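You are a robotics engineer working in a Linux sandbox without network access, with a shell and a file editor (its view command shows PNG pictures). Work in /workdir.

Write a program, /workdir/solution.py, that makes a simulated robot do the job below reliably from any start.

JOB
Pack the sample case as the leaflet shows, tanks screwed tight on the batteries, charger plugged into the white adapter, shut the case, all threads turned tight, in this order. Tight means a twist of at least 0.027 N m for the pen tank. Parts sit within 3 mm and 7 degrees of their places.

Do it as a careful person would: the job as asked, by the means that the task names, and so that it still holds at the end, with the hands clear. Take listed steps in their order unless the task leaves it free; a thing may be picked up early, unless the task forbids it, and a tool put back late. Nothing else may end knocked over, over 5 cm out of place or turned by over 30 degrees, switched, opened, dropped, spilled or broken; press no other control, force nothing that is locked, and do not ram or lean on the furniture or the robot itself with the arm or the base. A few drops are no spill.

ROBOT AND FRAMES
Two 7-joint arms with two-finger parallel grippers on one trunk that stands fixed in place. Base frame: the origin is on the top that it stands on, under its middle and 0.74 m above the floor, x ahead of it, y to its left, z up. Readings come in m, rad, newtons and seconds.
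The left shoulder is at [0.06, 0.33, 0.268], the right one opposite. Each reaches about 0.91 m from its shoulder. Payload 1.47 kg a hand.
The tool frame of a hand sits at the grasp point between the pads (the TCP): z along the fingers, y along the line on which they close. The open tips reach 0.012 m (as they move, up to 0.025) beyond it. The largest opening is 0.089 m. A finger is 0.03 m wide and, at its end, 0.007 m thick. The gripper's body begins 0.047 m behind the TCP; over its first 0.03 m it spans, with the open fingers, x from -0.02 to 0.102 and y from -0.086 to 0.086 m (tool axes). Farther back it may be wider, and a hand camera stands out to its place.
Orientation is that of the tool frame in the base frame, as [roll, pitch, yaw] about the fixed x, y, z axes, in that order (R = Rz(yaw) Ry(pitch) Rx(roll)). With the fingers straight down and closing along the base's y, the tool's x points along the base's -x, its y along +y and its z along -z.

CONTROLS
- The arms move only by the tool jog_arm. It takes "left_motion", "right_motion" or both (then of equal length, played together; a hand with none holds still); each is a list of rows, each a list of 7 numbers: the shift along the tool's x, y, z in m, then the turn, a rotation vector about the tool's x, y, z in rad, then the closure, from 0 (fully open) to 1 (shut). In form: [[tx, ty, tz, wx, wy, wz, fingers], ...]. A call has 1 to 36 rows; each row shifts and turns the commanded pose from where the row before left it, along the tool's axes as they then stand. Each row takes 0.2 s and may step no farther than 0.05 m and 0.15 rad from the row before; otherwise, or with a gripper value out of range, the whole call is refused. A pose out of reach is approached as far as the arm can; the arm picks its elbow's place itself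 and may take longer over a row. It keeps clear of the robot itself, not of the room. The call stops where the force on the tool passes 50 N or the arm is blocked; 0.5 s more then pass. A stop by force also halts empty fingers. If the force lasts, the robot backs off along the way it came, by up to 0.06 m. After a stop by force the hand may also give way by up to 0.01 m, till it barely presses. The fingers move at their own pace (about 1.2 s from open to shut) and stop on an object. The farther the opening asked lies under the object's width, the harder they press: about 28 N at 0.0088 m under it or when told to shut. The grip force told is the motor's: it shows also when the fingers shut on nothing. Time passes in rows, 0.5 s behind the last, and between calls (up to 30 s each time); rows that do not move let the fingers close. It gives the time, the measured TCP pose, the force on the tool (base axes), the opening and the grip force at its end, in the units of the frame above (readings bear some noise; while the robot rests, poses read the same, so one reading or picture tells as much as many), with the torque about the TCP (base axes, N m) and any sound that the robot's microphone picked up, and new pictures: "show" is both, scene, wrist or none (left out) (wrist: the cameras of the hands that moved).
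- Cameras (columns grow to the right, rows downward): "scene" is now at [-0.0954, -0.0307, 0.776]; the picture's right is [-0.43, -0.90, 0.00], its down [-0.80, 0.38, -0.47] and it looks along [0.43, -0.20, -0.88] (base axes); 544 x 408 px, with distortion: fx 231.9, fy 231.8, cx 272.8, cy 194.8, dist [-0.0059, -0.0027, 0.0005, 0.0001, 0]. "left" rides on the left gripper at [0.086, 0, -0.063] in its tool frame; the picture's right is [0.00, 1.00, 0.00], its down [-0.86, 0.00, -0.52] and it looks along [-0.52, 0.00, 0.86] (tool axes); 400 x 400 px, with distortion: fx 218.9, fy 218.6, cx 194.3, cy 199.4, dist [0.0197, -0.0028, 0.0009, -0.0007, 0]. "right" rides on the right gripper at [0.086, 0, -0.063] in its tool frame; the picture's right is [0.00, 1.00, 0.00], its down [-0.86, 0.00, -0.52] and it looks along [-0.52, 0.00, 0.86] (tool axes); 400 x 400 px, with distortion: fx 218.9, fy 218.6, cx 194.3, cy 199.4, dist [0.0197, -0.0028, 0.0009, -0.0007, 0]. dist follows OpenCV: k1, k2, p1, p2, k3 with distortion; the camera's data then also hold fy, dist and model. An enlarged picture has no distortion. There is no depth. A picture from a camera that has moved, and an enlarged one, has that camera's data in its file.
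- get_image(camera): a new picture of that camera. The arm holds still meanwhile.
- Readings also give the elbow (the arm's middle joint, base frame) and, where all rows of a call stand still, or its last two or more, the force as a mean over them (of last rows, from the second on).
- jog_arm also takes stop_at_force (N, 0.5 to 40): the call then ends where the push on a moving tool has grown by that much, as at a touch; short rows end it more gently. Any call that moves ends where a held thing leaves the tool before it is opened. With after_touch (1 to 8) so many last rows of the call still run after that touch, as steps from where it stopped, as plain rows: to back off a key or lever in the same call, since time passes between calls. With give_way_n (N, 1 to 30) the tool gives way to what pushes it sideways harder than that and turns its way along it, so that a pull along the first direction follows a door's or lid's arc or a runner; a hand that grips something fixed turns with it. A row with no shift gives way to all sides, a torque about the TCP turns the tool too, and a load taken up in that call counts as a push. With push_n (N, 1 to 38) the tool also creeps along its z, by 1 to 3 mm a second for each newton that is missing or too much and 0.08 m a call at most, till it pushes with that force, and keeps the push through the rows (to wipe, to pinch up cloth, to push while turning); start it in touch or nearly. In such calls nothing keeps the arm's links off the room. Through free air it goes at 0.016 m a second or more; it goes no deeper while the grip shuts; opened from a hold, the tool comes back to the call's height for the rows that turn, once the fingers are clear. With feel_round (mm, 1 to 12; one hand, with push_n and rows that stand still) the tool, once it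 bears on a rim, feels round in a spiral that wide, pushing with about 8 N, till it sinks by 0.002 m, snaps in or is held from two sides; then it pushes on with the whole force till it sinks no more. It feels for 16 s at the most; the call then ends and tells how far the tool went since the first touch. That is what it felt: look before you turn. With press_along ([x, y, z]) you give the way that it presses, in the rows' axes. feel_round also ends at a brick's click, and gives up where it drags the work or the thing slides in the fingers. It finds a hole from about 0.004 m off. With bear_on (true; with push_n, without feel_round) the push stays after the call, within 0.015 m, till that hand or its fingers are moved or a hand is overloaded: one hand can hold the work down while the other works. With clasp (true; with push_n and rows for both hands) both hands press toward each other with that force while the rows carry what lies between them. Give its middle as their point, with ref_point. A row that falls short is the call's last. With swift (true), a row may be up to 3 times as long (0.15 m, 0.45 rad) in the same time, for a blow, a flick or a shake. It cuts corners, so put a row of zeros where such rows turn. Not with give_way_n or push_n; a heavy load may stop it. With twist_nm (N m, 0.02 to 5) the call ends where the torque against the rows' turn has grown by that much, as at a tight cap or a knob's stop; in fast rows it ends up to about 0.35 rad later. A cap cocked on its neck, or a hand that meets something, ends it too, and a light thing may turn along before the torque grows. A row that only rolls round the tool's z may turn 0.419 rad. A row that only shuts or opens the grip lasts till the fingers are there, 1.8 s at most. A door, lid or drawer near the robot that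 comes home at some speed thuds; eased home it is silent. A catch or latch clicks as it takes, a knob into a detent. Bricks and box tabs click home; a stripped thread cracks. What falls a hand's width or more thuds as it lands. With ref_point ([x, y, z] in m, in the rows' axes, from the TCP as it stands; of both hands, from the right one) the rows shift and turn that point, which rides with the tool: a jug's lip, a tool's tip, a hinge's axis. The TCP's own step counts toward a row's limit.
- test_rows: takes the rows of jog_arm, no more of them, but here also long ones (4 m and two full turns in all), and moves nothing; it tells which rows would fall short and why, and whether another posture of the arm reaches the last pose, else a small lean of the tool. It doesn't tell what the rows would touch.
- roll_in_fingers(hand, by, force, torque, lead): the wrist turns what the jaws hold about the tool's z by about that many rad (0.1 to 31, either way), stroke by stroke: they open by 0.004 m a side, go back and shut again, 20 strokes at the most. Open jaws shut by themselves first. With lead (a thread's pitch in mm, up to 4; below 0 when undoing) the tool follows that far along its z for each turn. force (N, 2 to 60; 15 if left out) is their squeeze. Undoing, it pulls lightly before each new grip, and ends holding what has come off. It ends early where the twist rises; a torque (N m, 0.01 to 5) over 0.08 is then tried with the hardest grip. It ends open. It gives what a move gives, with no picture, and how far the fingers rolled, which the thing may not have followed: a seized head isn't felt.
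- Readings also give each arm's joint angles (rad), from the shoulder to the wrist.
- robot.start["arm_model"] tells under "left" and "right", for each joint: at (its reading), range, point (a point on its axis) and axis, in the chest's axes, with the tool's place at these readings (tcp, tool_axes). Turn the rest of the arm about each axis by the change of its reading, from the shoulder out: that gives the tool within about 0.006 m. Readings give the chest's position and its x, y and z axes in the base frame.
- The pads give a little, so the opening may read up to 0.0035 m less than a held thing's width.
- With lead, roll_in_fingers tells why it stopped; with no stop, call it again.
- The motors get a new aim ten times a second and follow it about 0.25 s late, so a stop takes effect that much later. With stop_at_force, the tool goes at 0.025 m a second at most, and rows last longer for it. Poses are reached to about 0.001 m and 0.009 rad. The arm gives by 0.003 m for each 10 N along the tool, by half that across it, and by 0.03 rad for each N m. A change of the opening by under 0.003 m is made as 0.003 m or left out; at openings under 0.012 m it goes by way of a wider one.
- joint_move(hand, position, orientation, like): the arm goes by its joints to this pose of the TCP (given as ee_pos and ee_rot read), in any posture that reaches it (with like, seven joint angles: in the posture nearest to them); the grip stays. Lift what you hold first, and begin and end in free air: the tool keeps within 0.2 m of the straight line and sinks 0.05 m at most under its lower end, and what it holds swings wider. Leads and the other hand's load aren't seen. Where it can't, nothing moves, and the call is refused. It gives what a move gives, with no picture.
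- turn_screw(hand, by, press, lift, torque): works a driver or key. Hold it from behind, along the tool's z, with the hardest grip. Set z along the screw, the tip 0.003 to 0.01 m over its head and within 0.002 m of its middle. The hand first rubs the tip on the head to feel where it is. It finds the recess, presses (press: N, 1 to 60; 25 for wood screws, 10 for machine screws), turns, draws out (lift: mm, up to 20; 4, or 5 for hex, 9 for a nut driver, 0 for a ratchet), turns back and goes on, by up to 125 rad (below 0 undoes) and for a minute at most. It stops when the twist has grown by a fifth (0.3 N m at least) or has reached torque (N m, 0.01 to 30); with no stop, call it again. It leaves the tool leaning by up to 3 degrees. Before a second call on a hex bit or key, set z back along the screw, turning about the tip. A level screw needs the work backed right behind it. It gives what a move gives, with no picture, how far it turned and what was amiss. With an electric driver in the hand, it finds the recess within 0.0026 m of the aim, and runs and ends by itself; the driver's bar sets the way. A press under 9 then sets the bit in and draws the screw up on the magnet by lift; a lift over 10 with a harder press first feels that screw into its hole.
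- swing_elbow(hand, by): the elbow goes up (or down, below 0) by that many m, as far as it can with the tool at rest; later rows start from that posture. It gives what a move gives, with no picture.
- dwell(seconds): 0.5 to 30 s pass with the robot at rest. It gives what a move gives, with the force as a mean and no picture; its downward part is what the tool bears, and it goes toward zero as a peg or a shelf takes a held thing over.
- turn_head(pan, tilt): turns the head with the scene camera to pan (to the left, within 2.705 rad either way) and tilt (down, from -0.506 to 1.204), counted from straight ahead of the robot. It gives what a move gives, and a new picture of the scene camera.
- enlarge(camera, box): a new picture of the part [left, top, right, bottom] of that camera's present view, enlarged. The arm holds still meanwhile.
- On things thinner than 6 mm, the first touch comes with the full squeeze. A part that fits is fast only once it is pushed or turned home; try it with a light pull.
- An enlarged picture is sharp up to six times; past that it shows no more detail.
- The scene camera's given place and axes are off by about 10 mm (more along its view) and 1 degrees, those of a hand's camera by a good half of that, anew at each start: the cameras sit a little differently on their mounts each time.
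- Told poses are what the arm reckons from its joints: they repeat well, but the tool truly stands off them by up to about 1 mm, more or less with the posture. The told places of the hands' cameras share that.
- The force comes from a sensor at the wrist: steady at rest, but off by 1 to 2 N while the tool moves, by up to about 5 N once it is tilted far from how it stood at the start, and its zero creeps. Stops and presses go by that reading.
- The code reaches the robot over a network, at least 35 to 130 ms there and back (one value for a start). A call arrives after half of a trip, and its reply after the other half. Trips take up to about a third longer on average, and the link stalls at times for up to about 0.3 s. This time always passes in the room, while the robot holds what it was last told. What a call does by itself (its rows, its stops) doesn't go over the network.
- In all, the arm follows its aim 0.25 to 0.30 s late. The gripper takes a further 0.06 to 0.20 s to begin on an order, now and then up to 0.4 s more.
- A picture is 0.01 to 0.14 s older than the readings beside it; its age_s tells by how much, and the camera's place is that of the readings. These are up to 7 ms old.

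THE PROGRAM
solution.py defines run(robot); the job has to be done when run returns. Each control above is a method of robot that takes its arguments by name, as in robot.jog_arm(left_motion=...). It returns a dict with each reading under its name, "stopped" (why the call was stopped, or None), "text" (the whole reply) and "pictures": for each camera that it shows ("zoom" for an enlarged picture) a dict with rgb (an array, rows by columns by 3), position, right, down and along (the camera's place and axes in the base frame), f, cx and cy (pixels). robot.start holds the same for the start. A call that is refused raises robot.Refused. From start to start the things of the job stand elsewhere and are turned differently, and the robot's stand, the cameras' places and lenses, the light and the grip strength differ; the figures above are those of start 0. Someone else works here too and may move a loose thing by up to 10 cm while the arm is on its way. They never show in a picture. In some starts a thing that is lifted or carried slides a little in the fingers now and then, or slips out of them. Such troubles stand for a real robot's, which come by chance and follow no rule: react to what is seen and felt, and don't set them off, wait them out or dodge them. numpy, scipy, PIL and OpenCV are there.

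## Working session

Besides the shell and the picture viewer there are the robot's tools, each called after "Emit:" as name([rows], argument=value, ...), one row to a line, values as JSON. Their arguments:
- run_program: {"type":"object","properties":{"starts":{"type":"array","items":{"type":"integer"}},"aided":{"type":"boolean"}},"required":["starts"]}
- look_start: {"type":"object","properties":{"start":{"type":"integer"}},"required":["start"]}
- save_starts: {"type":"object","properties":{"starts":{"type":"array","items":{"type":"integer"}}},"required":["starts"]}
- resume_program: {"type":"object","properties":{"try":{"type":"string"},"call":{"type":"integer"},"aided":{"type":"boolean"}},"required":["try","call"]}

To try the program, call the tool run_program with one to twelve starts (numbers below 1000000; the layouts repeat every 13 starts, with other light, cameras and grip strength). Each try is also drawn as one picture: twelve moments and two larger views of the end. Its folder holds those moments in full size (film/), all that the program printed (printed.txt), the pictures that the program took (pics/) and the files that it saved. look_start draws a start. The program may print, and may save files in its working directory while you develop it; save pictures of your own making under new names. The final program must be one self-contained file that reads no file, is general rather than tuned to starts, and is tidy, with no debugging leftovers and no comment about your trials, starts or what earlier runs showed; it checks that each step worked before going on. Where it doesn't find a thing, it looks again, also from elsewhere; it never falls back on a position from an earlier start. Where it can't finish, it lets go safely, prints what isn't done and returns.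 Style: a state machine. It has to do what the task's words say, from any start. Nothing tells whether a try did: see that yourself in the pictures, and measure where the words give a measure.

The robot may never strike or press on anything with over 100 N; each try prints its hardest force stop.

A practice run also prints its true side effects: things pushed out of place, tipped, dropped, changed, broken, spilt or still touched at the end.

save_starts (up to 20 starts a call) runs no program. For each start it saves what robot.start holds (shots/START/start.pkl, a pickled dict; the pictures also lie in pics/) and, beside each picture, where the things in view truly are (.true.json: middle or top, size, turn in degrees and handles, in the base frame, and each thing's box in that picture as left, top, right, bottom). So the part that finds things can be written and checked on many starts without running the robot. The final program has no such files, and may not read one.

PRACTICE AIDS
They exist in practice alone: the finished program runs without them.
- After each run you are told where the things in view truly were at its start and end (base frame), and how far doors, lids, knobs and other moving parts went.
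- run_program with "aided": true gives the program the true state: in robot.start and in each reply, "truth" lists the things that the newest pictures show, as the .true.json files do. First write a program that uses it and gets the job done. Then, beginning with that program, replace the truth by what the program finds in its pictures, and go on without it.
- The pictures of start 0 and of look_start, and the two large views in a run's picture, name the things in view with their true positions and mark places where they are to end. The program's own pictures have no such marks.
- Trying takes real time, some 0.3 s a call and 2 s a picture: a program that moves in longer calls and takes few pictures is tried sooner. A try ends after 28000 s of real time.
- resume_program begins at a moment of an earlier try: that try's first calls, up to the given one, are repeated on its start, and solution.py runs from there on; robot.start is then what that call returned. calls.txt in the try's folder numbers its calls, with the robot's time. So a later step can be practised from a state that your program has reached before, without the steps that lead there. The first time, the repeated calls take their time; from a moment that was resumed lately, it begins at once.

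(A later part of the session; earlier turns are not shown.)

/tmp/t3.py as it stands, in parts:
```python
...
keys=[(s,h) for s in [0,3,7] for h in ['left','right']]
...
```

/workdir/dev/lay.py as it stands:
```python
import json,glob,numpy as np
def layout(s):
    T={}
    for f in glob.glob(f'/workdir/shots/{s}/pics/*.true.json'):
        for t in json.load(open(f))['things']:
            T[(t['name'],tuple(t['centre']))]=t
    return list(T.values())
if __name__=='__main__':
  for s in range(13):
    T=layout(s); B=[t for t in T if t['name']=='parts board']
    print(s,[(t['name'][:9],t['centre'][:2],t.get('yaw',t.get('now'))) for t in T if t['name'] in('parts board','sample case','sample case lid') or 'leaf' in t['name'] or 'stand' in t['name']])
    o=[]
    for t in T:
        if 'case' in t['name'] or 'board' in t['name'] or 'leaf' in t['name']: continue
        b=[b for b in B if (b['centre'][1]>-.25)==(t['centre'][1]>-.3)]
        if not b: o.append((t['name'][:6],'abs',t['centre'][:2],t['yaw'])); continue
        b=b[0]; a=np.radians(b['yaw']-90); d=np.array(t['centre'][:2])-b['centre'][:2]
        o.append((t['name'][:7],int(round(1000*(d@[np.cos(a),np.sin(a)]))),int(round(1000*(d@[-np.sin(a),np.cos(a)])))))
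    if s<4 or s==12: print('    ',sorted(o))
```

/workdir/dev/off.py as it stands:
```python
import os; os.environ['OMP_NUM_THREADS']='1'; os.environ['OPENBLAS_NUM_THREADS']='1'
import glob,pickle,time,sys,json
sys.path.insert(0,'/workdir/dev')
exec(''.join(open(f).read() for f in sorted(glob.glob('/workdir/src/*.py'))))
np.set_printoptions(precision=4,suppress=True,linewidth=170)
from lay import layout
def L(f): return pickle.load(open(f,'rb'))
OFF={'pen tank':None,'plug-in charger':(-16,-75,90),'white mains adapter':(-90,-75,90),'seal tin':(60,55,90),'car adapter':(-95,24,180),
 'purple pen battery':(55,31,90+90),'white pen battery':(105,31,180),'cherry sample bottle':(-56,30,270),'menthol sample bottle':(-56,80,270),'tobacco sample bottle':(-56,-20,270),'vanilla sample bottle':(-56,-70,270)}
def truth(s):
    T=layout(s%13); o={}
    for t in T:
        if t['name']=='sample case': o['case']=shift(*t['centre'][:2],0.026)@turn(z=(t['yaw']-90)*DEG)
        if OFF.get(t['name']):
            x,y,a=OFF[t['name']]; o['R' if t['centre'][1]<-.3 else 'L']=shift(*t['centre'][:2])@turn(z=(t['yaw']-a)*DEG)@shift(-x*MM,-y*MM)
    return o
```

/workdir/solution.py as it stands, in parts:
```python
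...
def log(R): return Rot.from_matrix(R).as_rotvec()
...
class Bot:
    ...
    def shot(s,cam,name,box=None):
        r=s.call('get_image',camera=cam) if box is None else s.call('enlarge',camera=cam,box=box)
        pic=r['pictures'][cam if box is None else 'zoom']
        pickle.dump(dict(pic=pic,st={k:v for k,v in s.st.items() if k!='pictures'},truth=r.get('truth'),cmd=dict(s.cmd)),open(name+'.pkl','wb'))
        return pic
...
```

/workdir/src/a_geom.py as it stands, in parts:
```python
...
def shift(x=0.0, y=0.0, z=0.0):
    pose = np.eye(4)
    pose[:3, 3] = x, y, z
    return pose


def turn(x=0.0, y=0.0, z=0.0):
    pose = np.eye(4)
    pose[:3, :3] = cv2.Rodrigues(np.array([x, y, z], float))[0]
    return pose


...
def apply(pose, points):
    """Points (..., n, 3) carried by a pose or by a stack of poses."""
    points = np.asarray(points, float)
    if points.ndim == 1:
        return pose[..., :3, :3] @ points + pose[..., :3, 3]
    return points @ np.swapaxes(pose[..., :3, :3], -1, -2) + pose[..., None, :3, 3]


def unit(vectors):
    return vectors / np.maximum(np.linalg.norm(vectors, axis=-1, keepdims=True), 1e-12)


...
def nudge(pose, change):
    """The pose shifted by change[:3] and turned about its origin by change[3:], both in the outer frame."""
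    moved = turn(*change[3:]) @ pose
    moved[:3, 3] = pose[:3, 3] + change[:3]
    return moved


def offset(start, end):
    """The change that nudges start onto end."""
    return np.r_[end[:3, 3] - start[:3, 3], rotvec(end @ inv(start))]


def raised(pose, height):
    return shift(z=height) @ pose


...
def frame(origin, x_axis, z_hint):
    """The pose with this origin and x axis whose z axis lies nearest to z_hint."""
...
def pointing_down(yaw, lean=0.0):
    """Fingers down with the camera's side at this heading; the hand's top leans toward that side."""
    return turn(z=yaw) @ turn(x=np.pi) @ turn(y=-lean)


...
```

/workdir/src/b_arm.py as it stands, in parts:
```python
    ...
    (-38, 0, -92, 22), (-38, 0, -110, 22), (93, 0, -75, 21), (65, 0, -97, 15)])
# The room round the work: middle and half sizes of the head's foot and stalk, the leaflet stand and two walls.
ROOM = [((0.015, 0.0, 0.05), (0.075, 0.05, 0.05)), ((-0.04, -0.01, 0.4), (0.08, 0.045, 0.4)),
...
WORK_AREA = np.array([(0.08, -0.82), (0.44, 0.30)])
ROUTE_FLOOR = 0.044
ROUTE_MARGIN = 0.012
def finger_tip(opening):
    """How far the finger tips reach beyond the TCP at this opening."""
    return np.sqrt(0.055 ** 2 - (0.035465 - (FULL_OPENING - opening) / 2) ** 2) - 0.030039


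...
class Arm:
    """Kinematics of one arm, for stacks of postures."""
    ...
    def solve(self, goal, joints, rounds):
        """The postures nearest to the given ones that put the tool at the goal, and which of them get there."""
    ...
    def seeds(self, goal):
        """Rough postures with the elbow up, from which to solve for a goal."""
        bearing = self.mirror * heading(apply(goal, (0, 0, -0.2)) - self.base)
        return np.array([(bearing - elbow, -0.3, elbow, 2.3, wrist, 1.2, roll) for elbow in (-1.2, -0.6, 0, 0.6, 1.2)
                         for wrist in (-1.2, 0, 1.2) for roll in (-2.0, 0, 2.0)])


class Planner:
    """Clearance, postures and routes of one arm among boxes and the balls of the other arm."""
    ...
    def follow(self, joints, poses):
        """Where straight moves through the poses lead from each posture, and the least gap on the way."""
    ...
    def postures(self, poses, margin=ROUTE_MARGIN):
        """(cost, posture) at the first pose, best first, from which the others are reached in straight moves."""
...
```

```bash
cd /workdir && python3 - <<'EOF'
s=open('src/b_arm.py').read()
a=s.index('# The room round the work'); b=s.index('ROUTE_FLOOR =')
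s=s[:a]+'''# Boxes round the head's foot and stalk, the leaflet's stand and the two walls: pose and half sizes.
ROOM = [(shift(0.015, 0, 0.05), (0.075, 0.05, 0.05)), (shift(-0.04, -0.01, 0.4), (0.08, 0.045, 0.4)),
        (shift(-0.05, -0.64, 0.107) @ turn(y=-28 * DEG), (0.06, 0.24, 0.15)),
        (shift(0, 0.97, 0.5), (2, 0.5, 1)), (shift(-0.77, 0, 0.5), (0.5, 2, 1))]
WORK_AREA = np.array([(0.08, -0.82), (0.42, 0.30)])
'''+s[b:]
open('src/b_arm.py','w').write(s)
EOF
cat > dev/t4.py <<'EOF'
exec(open('/workdir/dev/off.py').read())
def grasp(s,d,lean,side,w):
    a=lean*DEG; low=4+12*abs(np.sin(a))-4*np.cos(a)
    return shift(s*MM,0,(low-d)*MM)@pointing_down(0 if side>0 else np.pi,a*side)@shift(z=-finger_tip(w))
def lid(C,a=98): return (C@shift(-0.089)@turn(y=-a*DEG)@shift(0.089,0,0.011),(0.092,0.126,0.013))
def mm(x,y,z,yaw): return shift(x*MM,y*MM,z*MM)@turn(z=yaw*DEG)
Y=turn(y=-np.pi/2)
G=dict(battery=[(-16,5,-20),(-15.5,6,-25),(-14,7,-35),(-33.5,4,25),(-34,6,35)],bottle=[(28,4,-25),(29.5,6,-35),(30.5,6,-45)],car=[(45.5,5,-25),(46.5,5,-35),(45.5,5,25)][:2],charger=[(-9,4,-45),(-9,4,-25)],tank=[(10.5,5,20)],adapter=[(15,4,-30),(15,4,-45),(20,4,0),(22,4,15)],tin=[(0,0,15),(0,0,-15),(0,0,-30)])
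jobs=[('bottle','R',mm(-25,80,20,180),mm(-8.5,-62.5,0,180)),('bottle','R',mm(-25,-20,20,180),mm(-8.5,-100.5,0,180)),('bottle','R',mm(-25,30,20,180),mm(-8.5,13.5,0,180)),
('battery','R',mm(55,72,20,90),mm(31.5,-31,0,90)),('battery','R',mm(105,72,20,90),mm(63.5,-31,0,90)),('car','L',mm(-95,53,20,-90),mm(27.5,109.5,2,-90)),('charger','L',mm(-28,-75,20,180),mm(-34.5,57.6,1,180)),
('tank','L',mm(55,-86,20,90),None),('tank','L',mm(105,-86,20,90),None),('adapter','L',mm(-70,-75,20,180),None),('tin','L',mm(60,55,14,180),mm(-50.5,100.6,3,180))]
t0=time.time()
for name,b,src,dst in jobs:
  print(name,src[:2,3])
  for h in (['right'] if b=='R' or name=='tank' else['left','right']):
   for g in G[name]:
    for side in(1,-1):
      if side*g[2]>35: continue
      row=''
      for s in range(13):
        o=truth(s); st=L(f'shots/{s}/start.pkl'); A=Arm(st,h); w=0.02
        P=Planner(A,A.seeds(shift(.3,0,.1))[22],w+.008,np.zeros((0,4)),ROOM+[lid(o['case'])],(np.array([[5.,5,5]]),np.array([.1])))
        for T in [o[b]@src]+([o['case']@dst] if dst is not None else []):
            T=T@grasp(*g,side,w); r=P.postures([raised(T,.04),T],0.0)
            row+='%2d'%min(99,1000*max(P.follow(np.array([q for c,q in r]),[raised(T,.04),T])[1])) if r else '--'; row+=','
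        row=row[:-1]+' '
      print('  %s %s %+d: %s'%(h[0],str(g[2]).rjust(3),side,row))
print(time.time()-t0)
EOF
python3 dev/t4.py
```

```text
bottle [-0.025  0.08 ]
  r -25 +1: 25, 5 13, 5 25, 5 25, 5 25, 5 25, 5 13, 5 25, 5 25, 5 25, 5 25, 5 25, 5 --, 5 
  r -25 -1: 25,31 13,31 25,31 25,31 25,31 25,31 13,31 25,31 25,31 25,31 25,31 25,31 13,31 
  r -35 +1: 21,27 16,27 21,27 21,27 21,27 21,27 11,16 21,16 21,27 21,27 21,27 21,27 12,27 
  r -35 -1:  9,15  9,15  9,15  9,15  9,15  9,15  9,15  9,15  9,15  9,15  9,15  9,15  9,15 
  r -45 +1: 18,24 16,13 18,24 18,24 18,12 18,13 11,24 18,24 18,13 18,24 18,24 18,24 11,24 
bottle [-0.025 -0.02 ]
  r -25 +1: 25, 5 25, 5 25, 5 25, 5 22, 5 25, 5 25, 5 25, 5 25, 5 25, 5 25, 5 25, 5 25, 5 
  r -25 -1: 25,31 25,31 25,31 25,31 25,31 25,31 25,31 25,31 25,31 25,31 25,31 25,31 25,31 
  r -35 +1: 21,27 21,27 21,27 21,27 21,27 21,27 21,27 21,16 21,27 21,27 21,27 21,27 21,27 
  r -35 -1:  9,15  9,15  9,15  9,15  9,15  9,15  9,15  9,15  9,15  9,15  9,15  9,15  9,15 
  r -45 +1: 18,24 18,24 18,24 18,24 18,12 18,24 18,24 18,24 18,24 18,24 18,24 18,19 18,24 
bottle [-0.025  0.03 ]
  r -25 +1: 25, 5 25, 5 25, 5 25, 5 25, 5 25, 5 25, 5 25, 5 25, 5 25, 5 25, 5 25, 5 25, 5 
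  r -25 -1: 25,31 25,31 25,31 25,31 25,31 25,31 25,31 25,31 25,31 25,31 25,31 25,31 25,31 
  r -35 +1: 21,27 21,27 21,27 21,27 21,27 21,27 21,16 21,27 21,13 21,27 21,27 21,27 21,27 
  r -35 -1:  9,15  9,15  9,15  9,15  9,15  9,15  9,15  9,15  9,15  9,15  9,15  9,15  9,15 
  r -45 +1: 18,24 18,20 18,24 18,24 18,24 18,19 18,17 18,24 18,14 18,24 18,24 18,24 18,24 
battery [0.055 0.072]
  r -20 +1: 24,30 24,30 24,-- 24,30 24,30 24,30 24,30 24,30 24,30 24,30 24,30 24,30 24,30 
  r -20 -1: 24,30 24,30 24,-- 24,30 24,30 24,30 24,30 24,30 24,30 24,30 24,30 24,30 24,30 
  r -25 +1: 23,29 23,29 23,-- 23,29 23,29 23,29 23,29 23,29 23,29 23,29 23,29 23,29 23,29 
  r -25 -1: 23,29 23,29 23,-- 23,29 23,29 23,29 23,29 23,29 23,29 23,29 23,29 23,29 23,29 
  r -35 +1: 20,26 20,26 20,16 20,26 20,26 20,26 20,26 20,26 20,26 20,26 20,26 20,26 20,26 
  r -35 -1:  8,14  8,14  8,--  8,14  8,14  8,14  8,14  8,14  8,14  8,14  8,14  8,14  8,14 
  r  25 +1:  7,31 25,31 25,31 25,31 25,31 25,31 19,31 25,31 25,31 14,31 12,31 25,31 --,31 
  r  25 -1:  2,31 25,31 25,31 25,31 25,31 25,31 24,31 25,31 25,31 13,31 10,31 25,31 --,31 
  r  35 +1: --,15  9,15  9,15  9,15  9,15  9,15  9,15  9,15  9,15 --,15 --,15  9,15 --,15 
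  r  35 -1: --,27 21,27 21,27 21,27 21,27 21,27 13,27 21,27 21,27 13,27 --,27 21,27 --,27 
battery [0.105 0.072]
  r -20 +1: 24,30 24,30 24, 3 24,30 24,30 24,30 24,30 24,30 24,30 24,30 24,30 24,30 24,30 
  r -20 -1: 24,30 24,30 24,-- 24,30 24,30 24,30 24,30 24,30 24,30 24,30 24,30 24,30 24,30 
  r -25 +1: 23,29 23,29 23,-- 23,29 23,29 23,29 23,29 23,29 23,29 23,29 23,29 23,29 23,29 
  r -25 -1: 23,29 23,29 23,-- 23,29 23,29 23,29 23,29 23,29 23,29 23,29 23,29 23,29 23,29 
  r -35 +1: 20,26 20,26 20,21 20,26 20,26 20,26 20,26 20,26 20,26 20,26 20,26 20,26 20,26 
  r -35 -1:  8,14  8,14  8,--  8,14  8,14  8,14  8,14  8,14  8,14  8,14  8,14  8,14  8,14 
  r  25 +1: 25,31 25,31 25,31 25,31 25,31 25,31 25,31 25,31 25,31 25,31 25,31 25,31 21,31 
  r  25 -1: 25,31 25,31 25,31 25,31 25,31 25,31 25,31 25,31 25,31 25,31 25,31 25,31 25,31 
  r  35 +1:  9,15  9,15  9,15  9,15  9,15  9,15  9,15  9,15  9,15  9,15  9,15  9,15  9,15 
  r  35 -1: 15,27 21,27 21,27 21,27 21,27 21,27 21,27 21,27 21,27 21,27 21,27 21,27 21,27 
car [-0.095  0.053]
  l -25 +1: 16,32 --,32 --,32  7,32 --,32  4,32 --,32 --,32 24,32 --,32 24,32 --,32  0,32 
  l -25 -1: 16,32 --,32 --,32  7,32 --,32  2,32 --,32 --,32 24,32 --,32 20,32 --,32 --,32 
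  l -35 +1: 16,30 --,30 --,30 --,30 --,30 --,30 --,30 --,30 22,30 --,30 22,30 --,30 --,30 
  l -35 -1: 10,18 --,18 --,18 --,18 --,18 --,18 --,18 --,18 10,18 --,18 10,18 --,18 --,18 
  r -25 +1: 16,32 --,32 24,32  7,32 24,32 24,32 24,32 24,32 24,32 24,32 24,32 --,32 22,32 
  r -25 -1: 16,32 --,32 24,32  7,32 24,32 24,32 24,32 24,32 24,32 24,32 24,32 --,32 22,32 
  r -35 +1: 20,30 --,30 22,30 14,30 22,30 22,30 22,30 22,30 22,30 22,30 22,30 --,30 22,30 
  r -35 -1: 10,18 --,18 10,18 10,18 10,18 10,18 10,18 10,18 10,18 10,18 10,18 --,18 10,18 
charger [-0.028 -0.075]
  l -45 +1: 12,27 20,27  4,-- 20,27 20,27 20,27 20,27 20,27 20,27 20,27  9,27 20,27 20,27 
  l -25 +1:  5,16 25,16 --,16 25,16 25,16 25,16 25,16 25,16 25,16 25,16  9,16 25,16 25,16 
  l -25 -1: 10,32 25,32 --,32 25,32 25,32 25,32 25,32 25,32 25,32 25,32  9,32 25,32 25,32 
  r -45 +1: 12,27 20,27  4,27 20,27 20,27 20,27 20,21 20,27 20,27 20,27  9,27 20,27 20,27 
  r -25 +1:  5,16 25,16 --,16 25,16 25,16 25,16 25,16 25,16 25,16 25,16  9,16 25,16 25,16 
  r -25 -1: 10,32 25,32 --,32 25,32 25,32 25,32 25,32 25,32 25,32 25,32  9,32 25,32 25,32 
tank [ 0.055 -0.086]
  r  20 +1: 24 24 24 24 24 24 24 24 24 24 24 24 24 
  r  20 -1: 24 24  8 24 24 24 24 24 24 24 24 24 24 
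tank [ 0.105 -0.086]
  r  20 +1: 24 24 24 24 24 24 24 24 24 24 24 24 24 
  r  20 -1: 24 24 24 24 24 24 24 24 24 24 24 24 24 
adapter [-0.07  -0.075]
  l -30 +1: -- 24 14  6 24 24 24 24 24 24 22 24 24 
  l -30 -1: -- 21 14  6 21 21 21 21 21 21 21 21 21 
  l -45 +1: -- 20  7 10 20 20 20 20 20 20 20 20 20 
  l   0 +1: -- -- -- -- -- -- -- -- 23 -- -- 10 -- 
  l   0 -1: -- -- 13  2  7 -- 14 17 23 12 23 10  2 
  l  15 +1: -- -- -- -- -- -- -- --  4 -- -- -- -- 
  l  15 -1: -- -- -- -- -- --  0 -- 25 --  3 -- -- 
  r -30 +1: -- 24 14  6 24 24 24 24 24 24 22 24 24 
  r -30 -1: -- 21 14  6 21 21 21 21 21 21 21 21 21 
  r -45 +1: -- 20  7 10 20 20 20 20 20 20 20 20 20 
  r   0 +1: -- -- -- -- -- -- -- -- 23 -- -- 10 -- 
  r   0 -1: --  5 13  2  7 15 23 20 23 -- 10 23 13 
  r  15 +1: -- -- -- -- -- -- -- --  4 -- --  3 -- 
  r  15 -1:  7 -- --  0 -- --  0 -- 23 -- --  3 -- 
tin [0.06  0.055]
  l  15 +1: 23,-- 17,-- 23,-- 23,-- 23,-- 23,-- 23,-- 17,-- 23,-- 23,-- 23,-- 23,-- 22,-- 
  l  15 -1: 23,-- 14,-- 23,-- 23,-- 23,-- 23,-- 23,-- 15,-- 23,-- 23,-- 23,-- 23,-- 23,-- 
  l -15 +1: 23,-- 23,-- 23,-- 23,-- 23,-- 23,-- 23,-- 23,-- 23,-- 23,-- 23,-- 23,-- 23,-- 
  l -15 -1: 23,22 23,22 23,22 23,22 23,22 23,22 23,22 23,22 23,22 23,22 23,22 23,22 23,22 
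  l -30 +1: 22, 4 22, 4 22, 4 22, 4 22, 4 22, 4 22, 4 22, 4 22, 4 22, 4 22, 4 22, 4 22, 4 
  l -30 -1: 19,26 19,26 19,26 19,26 19,26 19,26 19,26 19,26 19,26 19,26 19,26 19,26 19,26 
  r  15 +1: 23,-- 23,-- 23,-- 23,-- 23,-- 23,-- 23,-- 23,-- 23,-- 23,-- 23,-- 23,-- 23,-- 
  r  15 -1: 23,-- 23,-- 23,-- 23,-- 23,-- 23,-- 23,-- 23,-- 23,-- 23,-- 23,-- 23,-- 23,-- 
  r -15 +1: 23,-- 23,-- 23,-- 23,-- 23,-- 23,-- 23,-- 23,-- 23,-- 23,-- 23,-- 23,-- 23,-- 
  r -15 -1: 23,22 23,22 23,22 23,22 23,22 23,22 23,22 23,22 23,22 23,22 23,22 23,22 23,22 
  r -30 +1: 22, 4 22, 4 22, 4 22, 4 22, 4 22, 4 22, 4 22, 4 22, 4 22, 4 22, 4 22, 4 22, 4 
  r -30 -1: 19,26 19,26 19,26 19,26 19,26 19,26 19,26 19,26 19,26 19,26 19,26 19,26 19,26 
35.057865142822266
```

```bash
cd /workdir
cat > src/c_shapes.py <<'EOF'
# ---------------------------------------------------------------- shapes

SIDES = np.arange(24) * 2 * np.pi / 24


def ring(half_y, half_z=None, corner=None):
    """A rounded rectangle or a circle, as its reach (mm) toward each of the SIDES."""
    half_z = half_y if half_z is None else half_z
    corner = min(half_y, half_z) if corner is None else corner
    return (half_y - corner) * np.abs(np.cos(SIDES)) + (half_z - corner) * np.abs(np.sin(SIDES)) + corner


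def along(corners, spacing, closed=False):
    """Evenly spaced points of a polygon, and its direction at each."""
    corners = np.vstack([corners, corners[:1]]) if closed else np.asarray(corners, float)
    legs = np.diff(corners, axis=0)
    ends = np.cumsum(np.linalg.norm(legs, axis=1))
    count = int(ends[-1] / spacing + 0.5)
    run = (np.arange(count) + 0.5) * ends[-1] / max(count, 1)
    leg = np.searchsorted(ends, run)
    return corners[leg + 1] - unit(legs)[leg] * (ends[leg] - run)[:, None], unit(legs)[leg]


class Shape:
    """Coloured convex solids, each lofted between two sections along x: (colour, x0, section0, x1, section1) in mm."""

    def __init__(self, solids):
        self.solids = solids
        self.colours = np.array([solid[0] for solid in solids] + ["outside"])
        half = (SIDES[1] - SIDES[0]) / 2
        planes, corners = [], []
        for _, x0, section0, x1, section1 in solids:
            slope = (section1 - section0) / (x1 - x0)
            sides = np.c_[-slope, np.cos(SIDES), np.sin(SIDES), (section0 - slope * x0) * MM]
            planes.append(np.vstack([sides, (-1, 0, 0, -x0 * MM), (1, 0, 0, x1 * MM)]))
            corners.append([np.c_[np.full(len(SIDES), x),
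                                  (np.roll(reach, -1) * -np.sin(SIDES) + reach * np.sin(SIDES + 2 * half)),
                                  (np.roll(reach, -1) * np.cos(SIDES) - reach * np.cos(SIDES + 2 * half))]
                            * (MM, MM / np.sin(2 * half), MM / np.sin(2 * half))
                            for x, reach in ((x0, section0), (x1, section1))])
        self.planes, self.corners = np.array(planes), np.array(corners)
        self.low, self.high = self.corners.min((0, 1, 2)), self.corners.max((0, 1, 2))
        self.middle, self.size = (self.low + self.high) / 2, self.high - self.low

    def __add__(self, other):
        return Shape(self.solids + other.solids)

    def cast(self, eye, points):
        """Along the sight lines from the eye to the points: how far the shape is, and which solid (-1: none)."""
        room = (self.planes[..., 3] - self.planes[..., :3] @ eye).astype(np.float32)[..., None]
        rate = (self.planes[..., :3] @ unit(points - eye).T + 1e-9).astype(np.float32)
        depth = room / rate
        enter, leave = np.where(rate < 0, depth, 0).max(1), np.where(rate > 0, depth, np.inf).min(1)
        enter = np.where(enter < leave, enter, np.inf)
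        return enter.min(0), np.where(np.isfinite(enter.min(0)), enter.argmin(0), -1)

    def outline(self, eye, spacing=1.2 * MM):
        """The colour borders that the eye sees: points, directions across them, and the colours on both sides."""
        lines = []
        for solid, (planes, (first, last)) in enumerate(zip(self.planes, self.corners)):
            facing = planes[:len(SIDES), :3] @ eye > planes[:len(SIDES), 3]
            pieces = [along(first, spacing, True), along(last, spacing, True)]
            pieces += [along([first[k], last[k]], spacing) for k in np.nonzero(facing != np.roll(facing, -1))[0]]
            lines += [(points, tangents, np.full(len(points), solid)) for points, tangents in pieces]
        points, tangents, own = (np.concatenate(column) for column in zip(*lines))
        across = unit(np.cross(tangents, points - eye))
        depth, solid = (a.reshape(2, -1) for a in self.cast(eye, np.vstack([points - 0.15 * MM * across,
                                                                           points + 0.15 * MM * across])))
        open_view = (solid == own) | (depth > np.linalg.norm(points - eye, axis=1) - 0.5 * MM)
        colours = self.colours[solid]
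        keep = (solid == own).any(0) & open_view.all(0) & (colours[0] != colours[1])
        return points[keep], across[keep], colours[:, keep]

    def balls(self):
        """Balls along x that enclose the shape."""
        radius = np.linalg.norm(self.corners[..., 1:], axis=-1).max()
        count = int(self.size[0] / radius) + 1
        return np.array([(x, 0, 0, radius) for x in self.low[0] + (np.arange(count) + 0.5) * self.size[0] / count])


def turned(*stations):
    """A round shape from (x, radius, colour up to the next station) in mm."""
    return Shape([(colour, x0, ring(r0), x1, ring(r1))
                  for (x0, r0, colour), (x1, r1, _) in zip(stations, stations[1:]) if x1 > x0])


def block(colour, x0, x1, half_y, half_z, corner):
    """A box with rounded edges."""
    full, cut = ring(half_y, half_z, corner), 0.6 * corner
    end = ring(half_y - cut, half_z - cut, corner - cut)
    return Shape([(colour, x0, end, x0 + cut, full), (colour, x0 + cut, full, x1 - cut, full),
                  (colour, x1 - cut, full, x1, end)])


def battery_shape(colour):
    return turned((-82, 5.5, colour), (-80.5, 7, colour), (-80, 7, "metal"), (-77, 7, colour), (-6, 7, "metal"),
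                  (0, 7, None))


def bottle_shape(colour):
    return turned((0, 8, "cream"), (1.5, 9.5, "cream"), (4, 9.5, colour), (37, 9.5, "cream"), (40, 9.5, "cream"),
                  (42.5, 7.25, colour), (59, 7.25, colour), (62, 5.5, None))


TANK = turned((-4, 2.9, "metal"), (0, 2.9, None), (0, 6, "metal"), (1, 7, "metal"), (9, 7, "blue"),
              (41.5, 7, "metal"), (46.5, 7, "metal"), (48, 5.5, None), (48, 4.5, "black"), (63, 4.5, None))
CAR_ADAPTER = turned((0, 11, "black"), (1.5, 12.5, "black"), (5, 12.5, "orange"), (8, 12.5, "black"),
                     (20.5, 12.5, None), (20.5, 9.8, "black"), (52.5, 9.8, "black"), (56, 7, None),
                     (56, 1.25, "metal"), (58, 1.25, None))
CHARGER = (block("black", -33.5, 0, 10, 7, 2.5) + turned((-34, 4.5, "metal"), (-33, 4.5, None))
           + Shape([("white", 0, ring(6, 2.25, 0), 10, ring(6, 2.25, 0))]))
ADAPTER = block("white", 0, 40, 15, 12, 1.2)
TIN = turned((0, 15.5, "orange"), (19, 15.8, "orange"), (20, 14.8, None))
COIL = (turned((0, 6, "metal"), (16, 6, "navy"), (18, 6, "metal"), (20, 6, "metal"), (21, 5, None))
        + turned((20, 4.5, "white"), (21.05, 4.5, None)) + turned((20, 2.5, "black"), (21.1, 2.5, None)))


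def finger_boxes(opening):
    """The two fingers' plates and backings in the tool frame: middle and half sizes."""
    tip = finger_tip(opening)
    return [((0, sign * (opening / 2 + y), tip - z), half) for sign in (1, -1)
            for y, z, half in ((0.0035, 0.03, (0.016, 0.0035, 0.03)), (0.012, 0.043, (0.008, 0.006, 0.035)))]


def hidden_by_fingers(tool, opening, eye, points, margin=0.8 * MM):
    """Which sight lines pass through a finger, or close by one, be it before the point or behind it."""
    eye, points = apply(inv(tool), eye), apply(inv(tool), points)
    rate = points - eye + 1e-12
    hidden = np.zeros(len(points), bool)
    for middle, half in finger_boxes(opening):
        a, b = (np.subtract(middle, half) - margin - eye) / rate, (np.add(middle, half) + margin - eye) / rate
        hidden |= np.minimum(a, b).max(1) < np.maximum(a, b).min(1)
    return hidden


EOF
cat > src/d_vision.py <<'EOF'
# ---------------------------------------------------------------- vision

class Picture:
    """An undistorted picture with its camera's pose (x right, y down, z along the view)."""

    def __init__(self, shot, pose):
        self.pose, self.eye = pose, pose[:3, 3]
        self.focal, self.centre = shot["f"], np.array([shot["cx"], shot["cy"]])
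        self.size = np.array(shot["rgb"].shape[1::-1])
        self.tones = np.log(cv2.GaussianBlur(shot["rgb"].astype(np.float32), (0, 0), 0.8) + 12)

    def pixels(self, points):
        local = (points - self.eye) @ self.pose[:3, :3]
        return self.centre + self.focal * local[..., :2] / np.maximum(local[..., 2:], 0.01)

    def shows(self, pixels, border=2):
        return ((pixels > border) & (pixels < self.size - 1 - border)).all(-1)

    def on_level(self, pixels, height):
        """Where the sight lines of the pixels meet a level plane."""
        rays = np.c_[(pixels - self.centre) / self.focal, np.ones(len(pixels))] @ self.pose[:3, :3].T
        return self.eye + rays * (height - self.eye[2]) / np.minimum(rays[:, 2:], -1e-3)

    def sample(self, image, pixels):
        pixels = pixels.astype(np.float32)
        return cv2.remap(image, pixels[..., 0], pixels[..., 1], cv2.INTER_LINEAR, borderMode=cv2.BORDER_REPLICATE)

    def edges(self, points, across, brighter, reach):
        """For each outline point the strongest edge near it: its pixel, its normal and a weight.

        brighter is +1 or -1 where the picture is known to get brighter or darker across the outline, else 0.
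        """
        pixels = self.pixels(points)
        tangent = unit(self.pixels(points + 0.1 * MM * np.cross(unit(points - self.eye), across)) - pixels)
        normal = np.c_[tangent[:, 1], -tangent[:, 0]]
        normal *= np.sign(((self.pixels(points + 0.1 * MM * across) - pixels) * normal).sum(1, keepdims=True))
        steps = np.arange(-reach - 2, reach + 2.01, 0.5)
        lines = pixels[:, None] + steps[:, None] * normal[:, None]
        profile = np.mean([self.sample(self.tones, lines + side * tangent[:, None]) for side in (-1.5, 0, 1.5)], 0)
        profile = np.exp(profile) / np.exp(profile.mean(1, keepdims=True))
        slope, steps = profile[:, 2:] - profile[:, :-2], steps[1:-1]
        strength = np.linalg.norm(slope, axis=2) * (slope.sum(2) * brighter[:, None] >= 0)
        before, here, after = strength[:, :-2], strength[:, 1:-1], strength[:, 2:]
        merit = np.sqrt(here) * (here >= before) * (here > after) * np.exp(-(steps[1:-1] / reach) ** 2)
        best = np.arange(len(points)), merit.argmax(1)
        a, b, c = before[best], here[best], after[best]
        found = steps[1:-1][best[1]] + 0.25 * (a - c) / np.minimum(a - 2 * b + c, -1e-9)
        weight = np.clip(b / 0.08 - 0.25, 0, 1) * (merit[best] > 0) * self.shows(pixels, 3)
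        return pixels + np.clip(found, -reach - 1, reach + 1)[:, None] * normal, normal, weight


def fit(views, pose, spread, reach, axes=np.eye(3), prior=None):
    """Lay a model's outline on the edges of pictures; gives the pose and the share of the outline that was found.

    views holds (picture, outline) pairs, where outline(picture, pose) gives the points, their directions across
    and the brighter side in the model's frame. spread tells how far the pose may lie from the prior (three
    shifts and three turns along the axes), and reach how far from the outline edges are sought at first.
    """
    prior = pose if prior is None else prior
    scale = np.kron(np.eye(2), axes.T) / np.array(spread)[:, None]
    stiffness, share = scale.T @ scale, 0.0
    for stage, shrink in enumerate((1, 0.7, 0.45, 0.3, 0.2, 0.12)):
        if stage % 2 == 0:
            outlines = [outline(picture, pose) for picture, outline in views]
        matches = []
        for (picture, _), (points, across, brighter) in zip(views, outlines):
            if len(points) < 8:
                return prior, 0.0
            density = picture.focal / np.linalg.norm(apply(pose, points.mean(0)) - picture.eye)
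            near = max(2.0, shrink * reach * density)
            found = picture.edges(apply(pose, points), across @ pose[:3, :3].T, brighter, near)
            matches.append((picture, points, *found, near, max(0.3, 0.06 * MM * density)))
        for _ in range(3):
            normal_matrix, gradient, agreeing = stiffness.copy(), stiffness @ offset(prior, pose), []
            for picture, points, pixels, normal, weight, near, noise in matches:
                placed = apply(pose, points)
                local = (placed - picture.eye) @ picture.pose[:3, :3]
                misfit = ((picture.pixels(placed) - pixels) * normal).sum(1)
                effect = np.c_[normal, -(normal * local[:, :2]).sum(1) / local[:, 2]] @ picture.pose[:3, :3].T
                effect *= picture.focal / local[:, 2:]
                effect = np.c_[effect, np.cross(placed - pose[:3, 3], effect)]
                trust = weight / (1 + (misfit / max(2 * noise, near / 3)) ** 2) ** 2 * 40 / len(points) / noise ** 2
                normal_matrix += effect.T @ (effect * trust[:, None])
                gradient += effect.T @ (trust * misfit)
                agreeing.append((weight > 0) & (np.abs(misfit) < 3 * noise))
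            pose = nudge(pose, -np.linalg.solve(normal_matrix, gradient))
            share = np.concatenate(agreeing).mean()
    return pose, share


def shape_outline(shape, hidden=None):
    """The outline function of a part; hidden(eye, points) tells which points other things hide."""
    def outline(picture, pose):
        points, across, colours = shape.outline(apply(inv(pose), picture.eye))
        shade = 1.0 * np.isin(colours, ("white", "cream")) - np.isin(colours, ("black", "navy"))
        placed = apply(pose, points)
        keep = picture.shows(picture.pixels(placed), 3)
        if hidden:
            keep &= ~hidden(picture.eye, placed)
        return points[keep], across[keep], np.sign(shade[1] - shade[0])[keep]
    return outline


EOF
cat > dev/dv.py <<'EOF'
exec(open('/workdir/dev/off.py').read())
from PIL import Image
A0=np.arctan2(0.518,0.8555); MNT=shift(0.086,0,-0.063); MNT[:3,:3]=np.array([[0,1,0],[-np.cos(A0),0,-np.sin(A0)],[-np.sin(A0),0,np.cos(A0)]]).T
def toolof(st,h):
    T=shift(*st[h+'_ee_pos']); T[:3,:3]=Rotation.from_euler('xyz',st[h+'_ee_rot']).as_matrix(); return T
def draw(rgb,pic,items,k=2,txt=''):
    im=cv2.resize((255*(rgb/255.)**0.7).astype(np.uint8),None,fx=k,fy=k,interpolation=cv2.INTER_CUBIC)
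    for P,c in items:
        for u in (pic.pixels(P)+.5)*k-.5:
            if 0<=u[0]<im.shape[1]-1 and 0<=u[1]<im.shape[0]-1: im[int(round(u[1])),int(round(u[0]))]=c; cv2.circle(im,(int(u[0]*16),int(u[1]*16)),10,c,-1,cv2.LINE_AA,4)
    cv2.putText(im,txt,(4,14),0,.5,(255,255,0)); return im
def sheet(ims,cols,out='/workdir/pics/m1.png'):
    h=max(i.shape[0] for i in ims); w=max(i.shape[1] for i in ims); W=np.zeros((h*((len(ims)+cols-1)//cols),w*min(cols,len(ims)),3),np.uint8)
    for k,i in enumerate(ims): W[k//cols*h:k//cols*h+i.shape[0],k%cols*w:k%cols*w+i.shape[1]]=i
    Image.fromarray(W).save(out)
def mm(x,y,z,yaw): return shift(x*MM,y*MM,z*MM)@turn(z=yaw*DEG)
EOF
cat > dev/t5.py <<'EOF'
exec(open('/workdir/dev/dv.py').read())
fe=L('dev/fe.pkl'); print(type(fe), [type(x) for x in fe] if not isinstance(fe,dict) else fe.keys()); print(fe)
d=L('runs/006_start0/tank1.pkl'); print(d.keys(), d['pic'].keys())
EOF
python3 dev/t5.py; sed -n '/^def run/,$p' runs/006_start0/solution.py
```

```text
<class 'tuple'> [<class 'list'>, <class 'dict'>]
([(2, [np.float64(16.053551741121666), np.float64(6.980155584424195), np.float64(0.0)], (-14, -5), 1), (1, [np.float64(15.16524156337105), np.float64(0.0), np.float64(-1.801196267601613)], (2.8, 6.2), 1), (0, [np.float64(0.0), np.float64(0.05728397379781765), np.float64(-1.5744194770793856)], (-11, 10), -1), (2, [np.float64(-14.564371678545736), np.float64(0.058791206826510005), np.float64(0.0)], (-30, -6), -1), (2, [np.float64(7.990121050966622), np.float64(13.963288223034889), np.float64(0.0)], (-27, -14), 1), (1, [np.float64(5.440862342073918), np.float64(0.0), np.float64(-9.26030674555919)], (10, 12), 1)], {(0, 'left'): array([ 0.001 , -0.001 ,  0.0015, -0.0053, -0.0058,  0.0088]), (0, 'right'): array([-0.0029, -0.0006,  0.0032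, -0.0047, -0.0007, -0.0042]), (3, 'left'): array([ 0.0016, -0.0037,  0.0004, -0.0031,  0.0048,  0.0028]), (3, 'right'): array([-0.0019, -0.003 , -0.007 , -0.0071,  0.0004, -0.0004]), (7, 'left'): array([ 0.0108,  0.0033, -0.0106,  0.0006, -0.001 , -0.0093]), (7, 'right'): array([-0.0013, -0.0015, -0.0013, -0.0076, -0.0052, -0.0047])})
dict_keys(['pic', 'st', 'truth']) dict_keys(['position', 'right', 'down', 'along', 'f', 'cx', 'cy', 'age_s', 'rgb'])
def run(robot):
    b=Bot(robot)
    r=jmove(b,'right',[0.42,-0.6,0.3],down(D(-30)))
    jmove(b,'left',[0.35,0.1,0.3],down(D(-30)))
    L=dict(tank=[0.372, -0.016, 0.02],tin=[0.321, 0.093, 0.014],coil=[0.234, 0.074, 0.02],car=[0.168, 0.054, 0.02],chg=[0.252, -0.04, 0.02],adp=[0.178, -0.044, 0.02])
    for n,P in L.items():
        for k,(yaw,off,dist) in enumerate([(3,0,0.17),(3,55,0.19),(93,50,0.2)]):
            if k==2 and n in('tin','coil'): continue
            p,R=view_pose(P,D(yaw),D(off),dist)
            if n in('adp','car') and k==1: p,R=view_pose(P,D(yaw),D(50),0.2)
            b.move('left',p,R,quiet=True)
            zoom_at(b,'left',P,0.05 if n in('tin','coil') else 0.08,f'{n}{k}')
        p,R=b.pose('left')
        b.move('left',p+[0,0,0.05],down(0),quiet=True)
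    b.move('left',[0.35,0.2,0.3],down(0))
    L=dict(bat=[0.31, -0.514, 0.02],bot=[0.182, -0.625, 0.02])
    for n,P in L.items():
        for k,(yaw,off,dist) in enumerate([(23,0,0.17),(23,55,0.19),(-67 if n=='bot' else 100,55,0.2)]):
            p,R=view_pose(P,D(yaw),D(off),dist)
            b.move('right',p+[0,0,0.1],R,quiet=True)
            b.move('right',p,R)
            zoom_at(b,'right',P,0.1,f'{n}{k}')
        p,R=b.pose('right')
        b.move('right',p+[0,0,0.1],down(0),quiet=True)
    b.move('right',[0.4,-0.5,0.3],down(0))
    b.move('right',[0.4,-0.27,0.3],down(0))
    C=np.array([0.294,-0.224,0.025]); Rc=Rz(D(-15))
    for k,(yaw,off,dist) in enumerate([(-15,10,0.22),(-15,35,0.24),(-45,30,0.24),(15,30,0.24),(-15,55,0.26)]):
        p,R=view_pose(C+Rc@[0.03,0,0],D(yaw),D(off),dist)
        b.move('right',p,R)
        zoom_at(b,'right',C,0.29,f'case{k}')
        if k<2:
          for j,o in enumerate([(0.04,0.06),(0.04,-0.06),(-0.04,0.06),(-0.04,-0.06)]):
            zoom_at(b,'right',C+Rc@[*o,0],0.14,f'case{k}_{j}')
    b.move('right',[0.45,-0.26,0.2],down(D(-15),D(45)))
    b.shot('right','lid')
    zoom_at(b,'right',[0.19,-0.196,0.2],0.1,f'lid1')
```

```bash
cd /workdir && cat >> dev/dv.py <<'EOF'
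def oldpic(f,s,h):
    d=L(f); x=L('/workdir/dev/fe.pkl')[1][(s,h)]; T=toolof(d['st'],h)
    return d,Picture(d['pic'],T@MNT@shift(*x[:3])@turn(*x[3:])),T
EOF
cat > dev/t5.py <<'EOF'
exec(open('/workdir/dev/dv.py').read())
o=truth(0); Y=turn(y=-np.pi/2)
J=dict(tank=('left',TANK,o['L']@mm(105,-86,20,90)),chg=('left',CHARGER,o['L']@mm(-28,-75,20,180)),adp=('left',ADAPTER,o['L']@mm(-70,-75,20,180)),car=('left',CAR_ADAPTER,o['L']@mm(-95,53,20,-90)),
 bat=('right',battery_shape('white'),o['R']@mm(105,72,20,90)),bot=('right',bottle_shape('brown'),o['R']@mm(-25,-20,20,180)),tin=('left',TIN,o['L']@mm(60,55,4,0)@Y),coil=('left',COIL,o['L']@mm(-28,40,9,0)@Y))
ims=[]
for n,(h,sh,T0) in J.items():
    V=[oldpic(f,0,h) for f in sorted(glob.glob(f'runs/006_start0/{n}[012].pkl'))]
    t=time.time(); T,q=fit([(p,shape_outline(sh)) for d,p,_ in V],T0,[.003]*3+[.001,.05,.05],.003); print(n,'joint',offset(T0,T)*1000,round(q,2),round(time.time()-t,2))
    for k,(d,p,_) in enumerate(V):
        T1,q=fit([(p,shape_outline(sh))],T,[.003]*3+[.05]*3,.002,T[:3,:3]); e=offset(T,T1); print('    single',(e[:3]@p.pose[:3,:3]*1000).round(2),(e[3:]/DEG).round(1),round(q,2))
        if (n,k) in [('tank',0),('tank',2),('chg',0),('chg',2),('adp',1),('car',0),('bat',0),('bot',0),('tin',1),('coil',1)] and len(sys.argv)>1: ims.append(draw(d['pic']['rgb'],p,[(apply(T1,shape_outline(sh)(p,T1)[0]),(0,255,0))],1,n+str(k)))
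if ims: sheet(ims,5)
EOF
python3 dev/t5.py 1
```

```text
tank joint [-0.69   -1.5103  0.2348 -0.1995 54.4502 -2.9072] 0.51 0.05
    single [0.6  0.26 2.82] [-2.2  2.  -0.2] 0.69
    single [0.53 0.4  2.86] [-1.2  0.1  1.1] 0.72
    single [-0.28  0.81  4.81] [-1.8 -1.5 -0.2] 0.38
chg joint [-0.5726 -2.5418 -0.0996  0.1287 13.9402 10.2771] 0.45 0.03
    single [0.11 0.04 0.08] [ 2.4  1.  -1. ] 0.66
    single [0.21 0.12 4.68] [-0.1  1.5 -0.5] 0.7
    single [ 1.3  -0.26  3.07] [ 1.8 -0.7 -0.6] 0.38
adp joint [-0.8573 -2.5654 -0.2186  0.275  18.6669  0.0072] 0.58 0.03
    single [ 0.06 -0.3   0.13] [-0.2 -1.3 -0. ] 0.97
    single [-0.03  0.5  -0.99] [ 0.  -1.4  0.1] 0.97
    single [ 1.76 -0.31 -1.81] [-0.4 -1.3  0.6] 0.37
car joint [  -0.2687   -0.5457   -0.0937   -0.2521 -208.2505    1.7394] 0.37 0.05
    single [ 0.17  0.45 -2.81] [-0.4 -0.3 -0.3] 0.4
    single [ 0.5   0.15 -4.33] [ 0.1  0.6 -0. ] 0.37
    single [-0.33 -0.29 -1.37] [-2.   2.4  1.7] 0.54
bat joint [ 0.3147  2.5808 -0.0857  0.0598  0.6507  5.3689] 0.48 0.04
    single [-0.56  0.13 -3.32] [ 1.1 -0.   0.1] 0.73
    single [-0.54  0.03 -1.47] [ 2.2 -5.9  0.5] 0.69
    single [ 0.18 -1.59  4.36] [-0.7 -0.5 -0. ] 0.25
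bot joint [  1.9697   1.9017  -1.303    0.0162 -11.2611 -18.3979] 0.31 0.05
    single [-1.98  0.23  0.91] [-1.4  3.7  1.2] 0.56
    single [-1.65  1.14 -1.07] [1.9 0.1 1.4] 0.75
    single [-0.75  0.01  0.27] [0.7 1.3 1.8] 0.61
tin joint [  -0.6212   -2.3203    0.8731    0.7711   -1.4421 -144.1761] 0.91 0.02
    single [-0.21 -0.28 -0.2 ] [ 0.8 -0.9  0.3] 1.0
    single [-0.08 -0.05 -0.79] [ 0.1 -0.4  0.6] 0.91
coil joint [  0.0732  -1.5701   0.7601   0.0269 -17.2564  57.5276] 0.29 0.02
    single [ 0.35 -0.37 -7.9 ] [-0.3 -1.2  0.7] 0.49
    single [1.13 1.02 1.34] [-1.4  3.9 -0.4] 0.42
```

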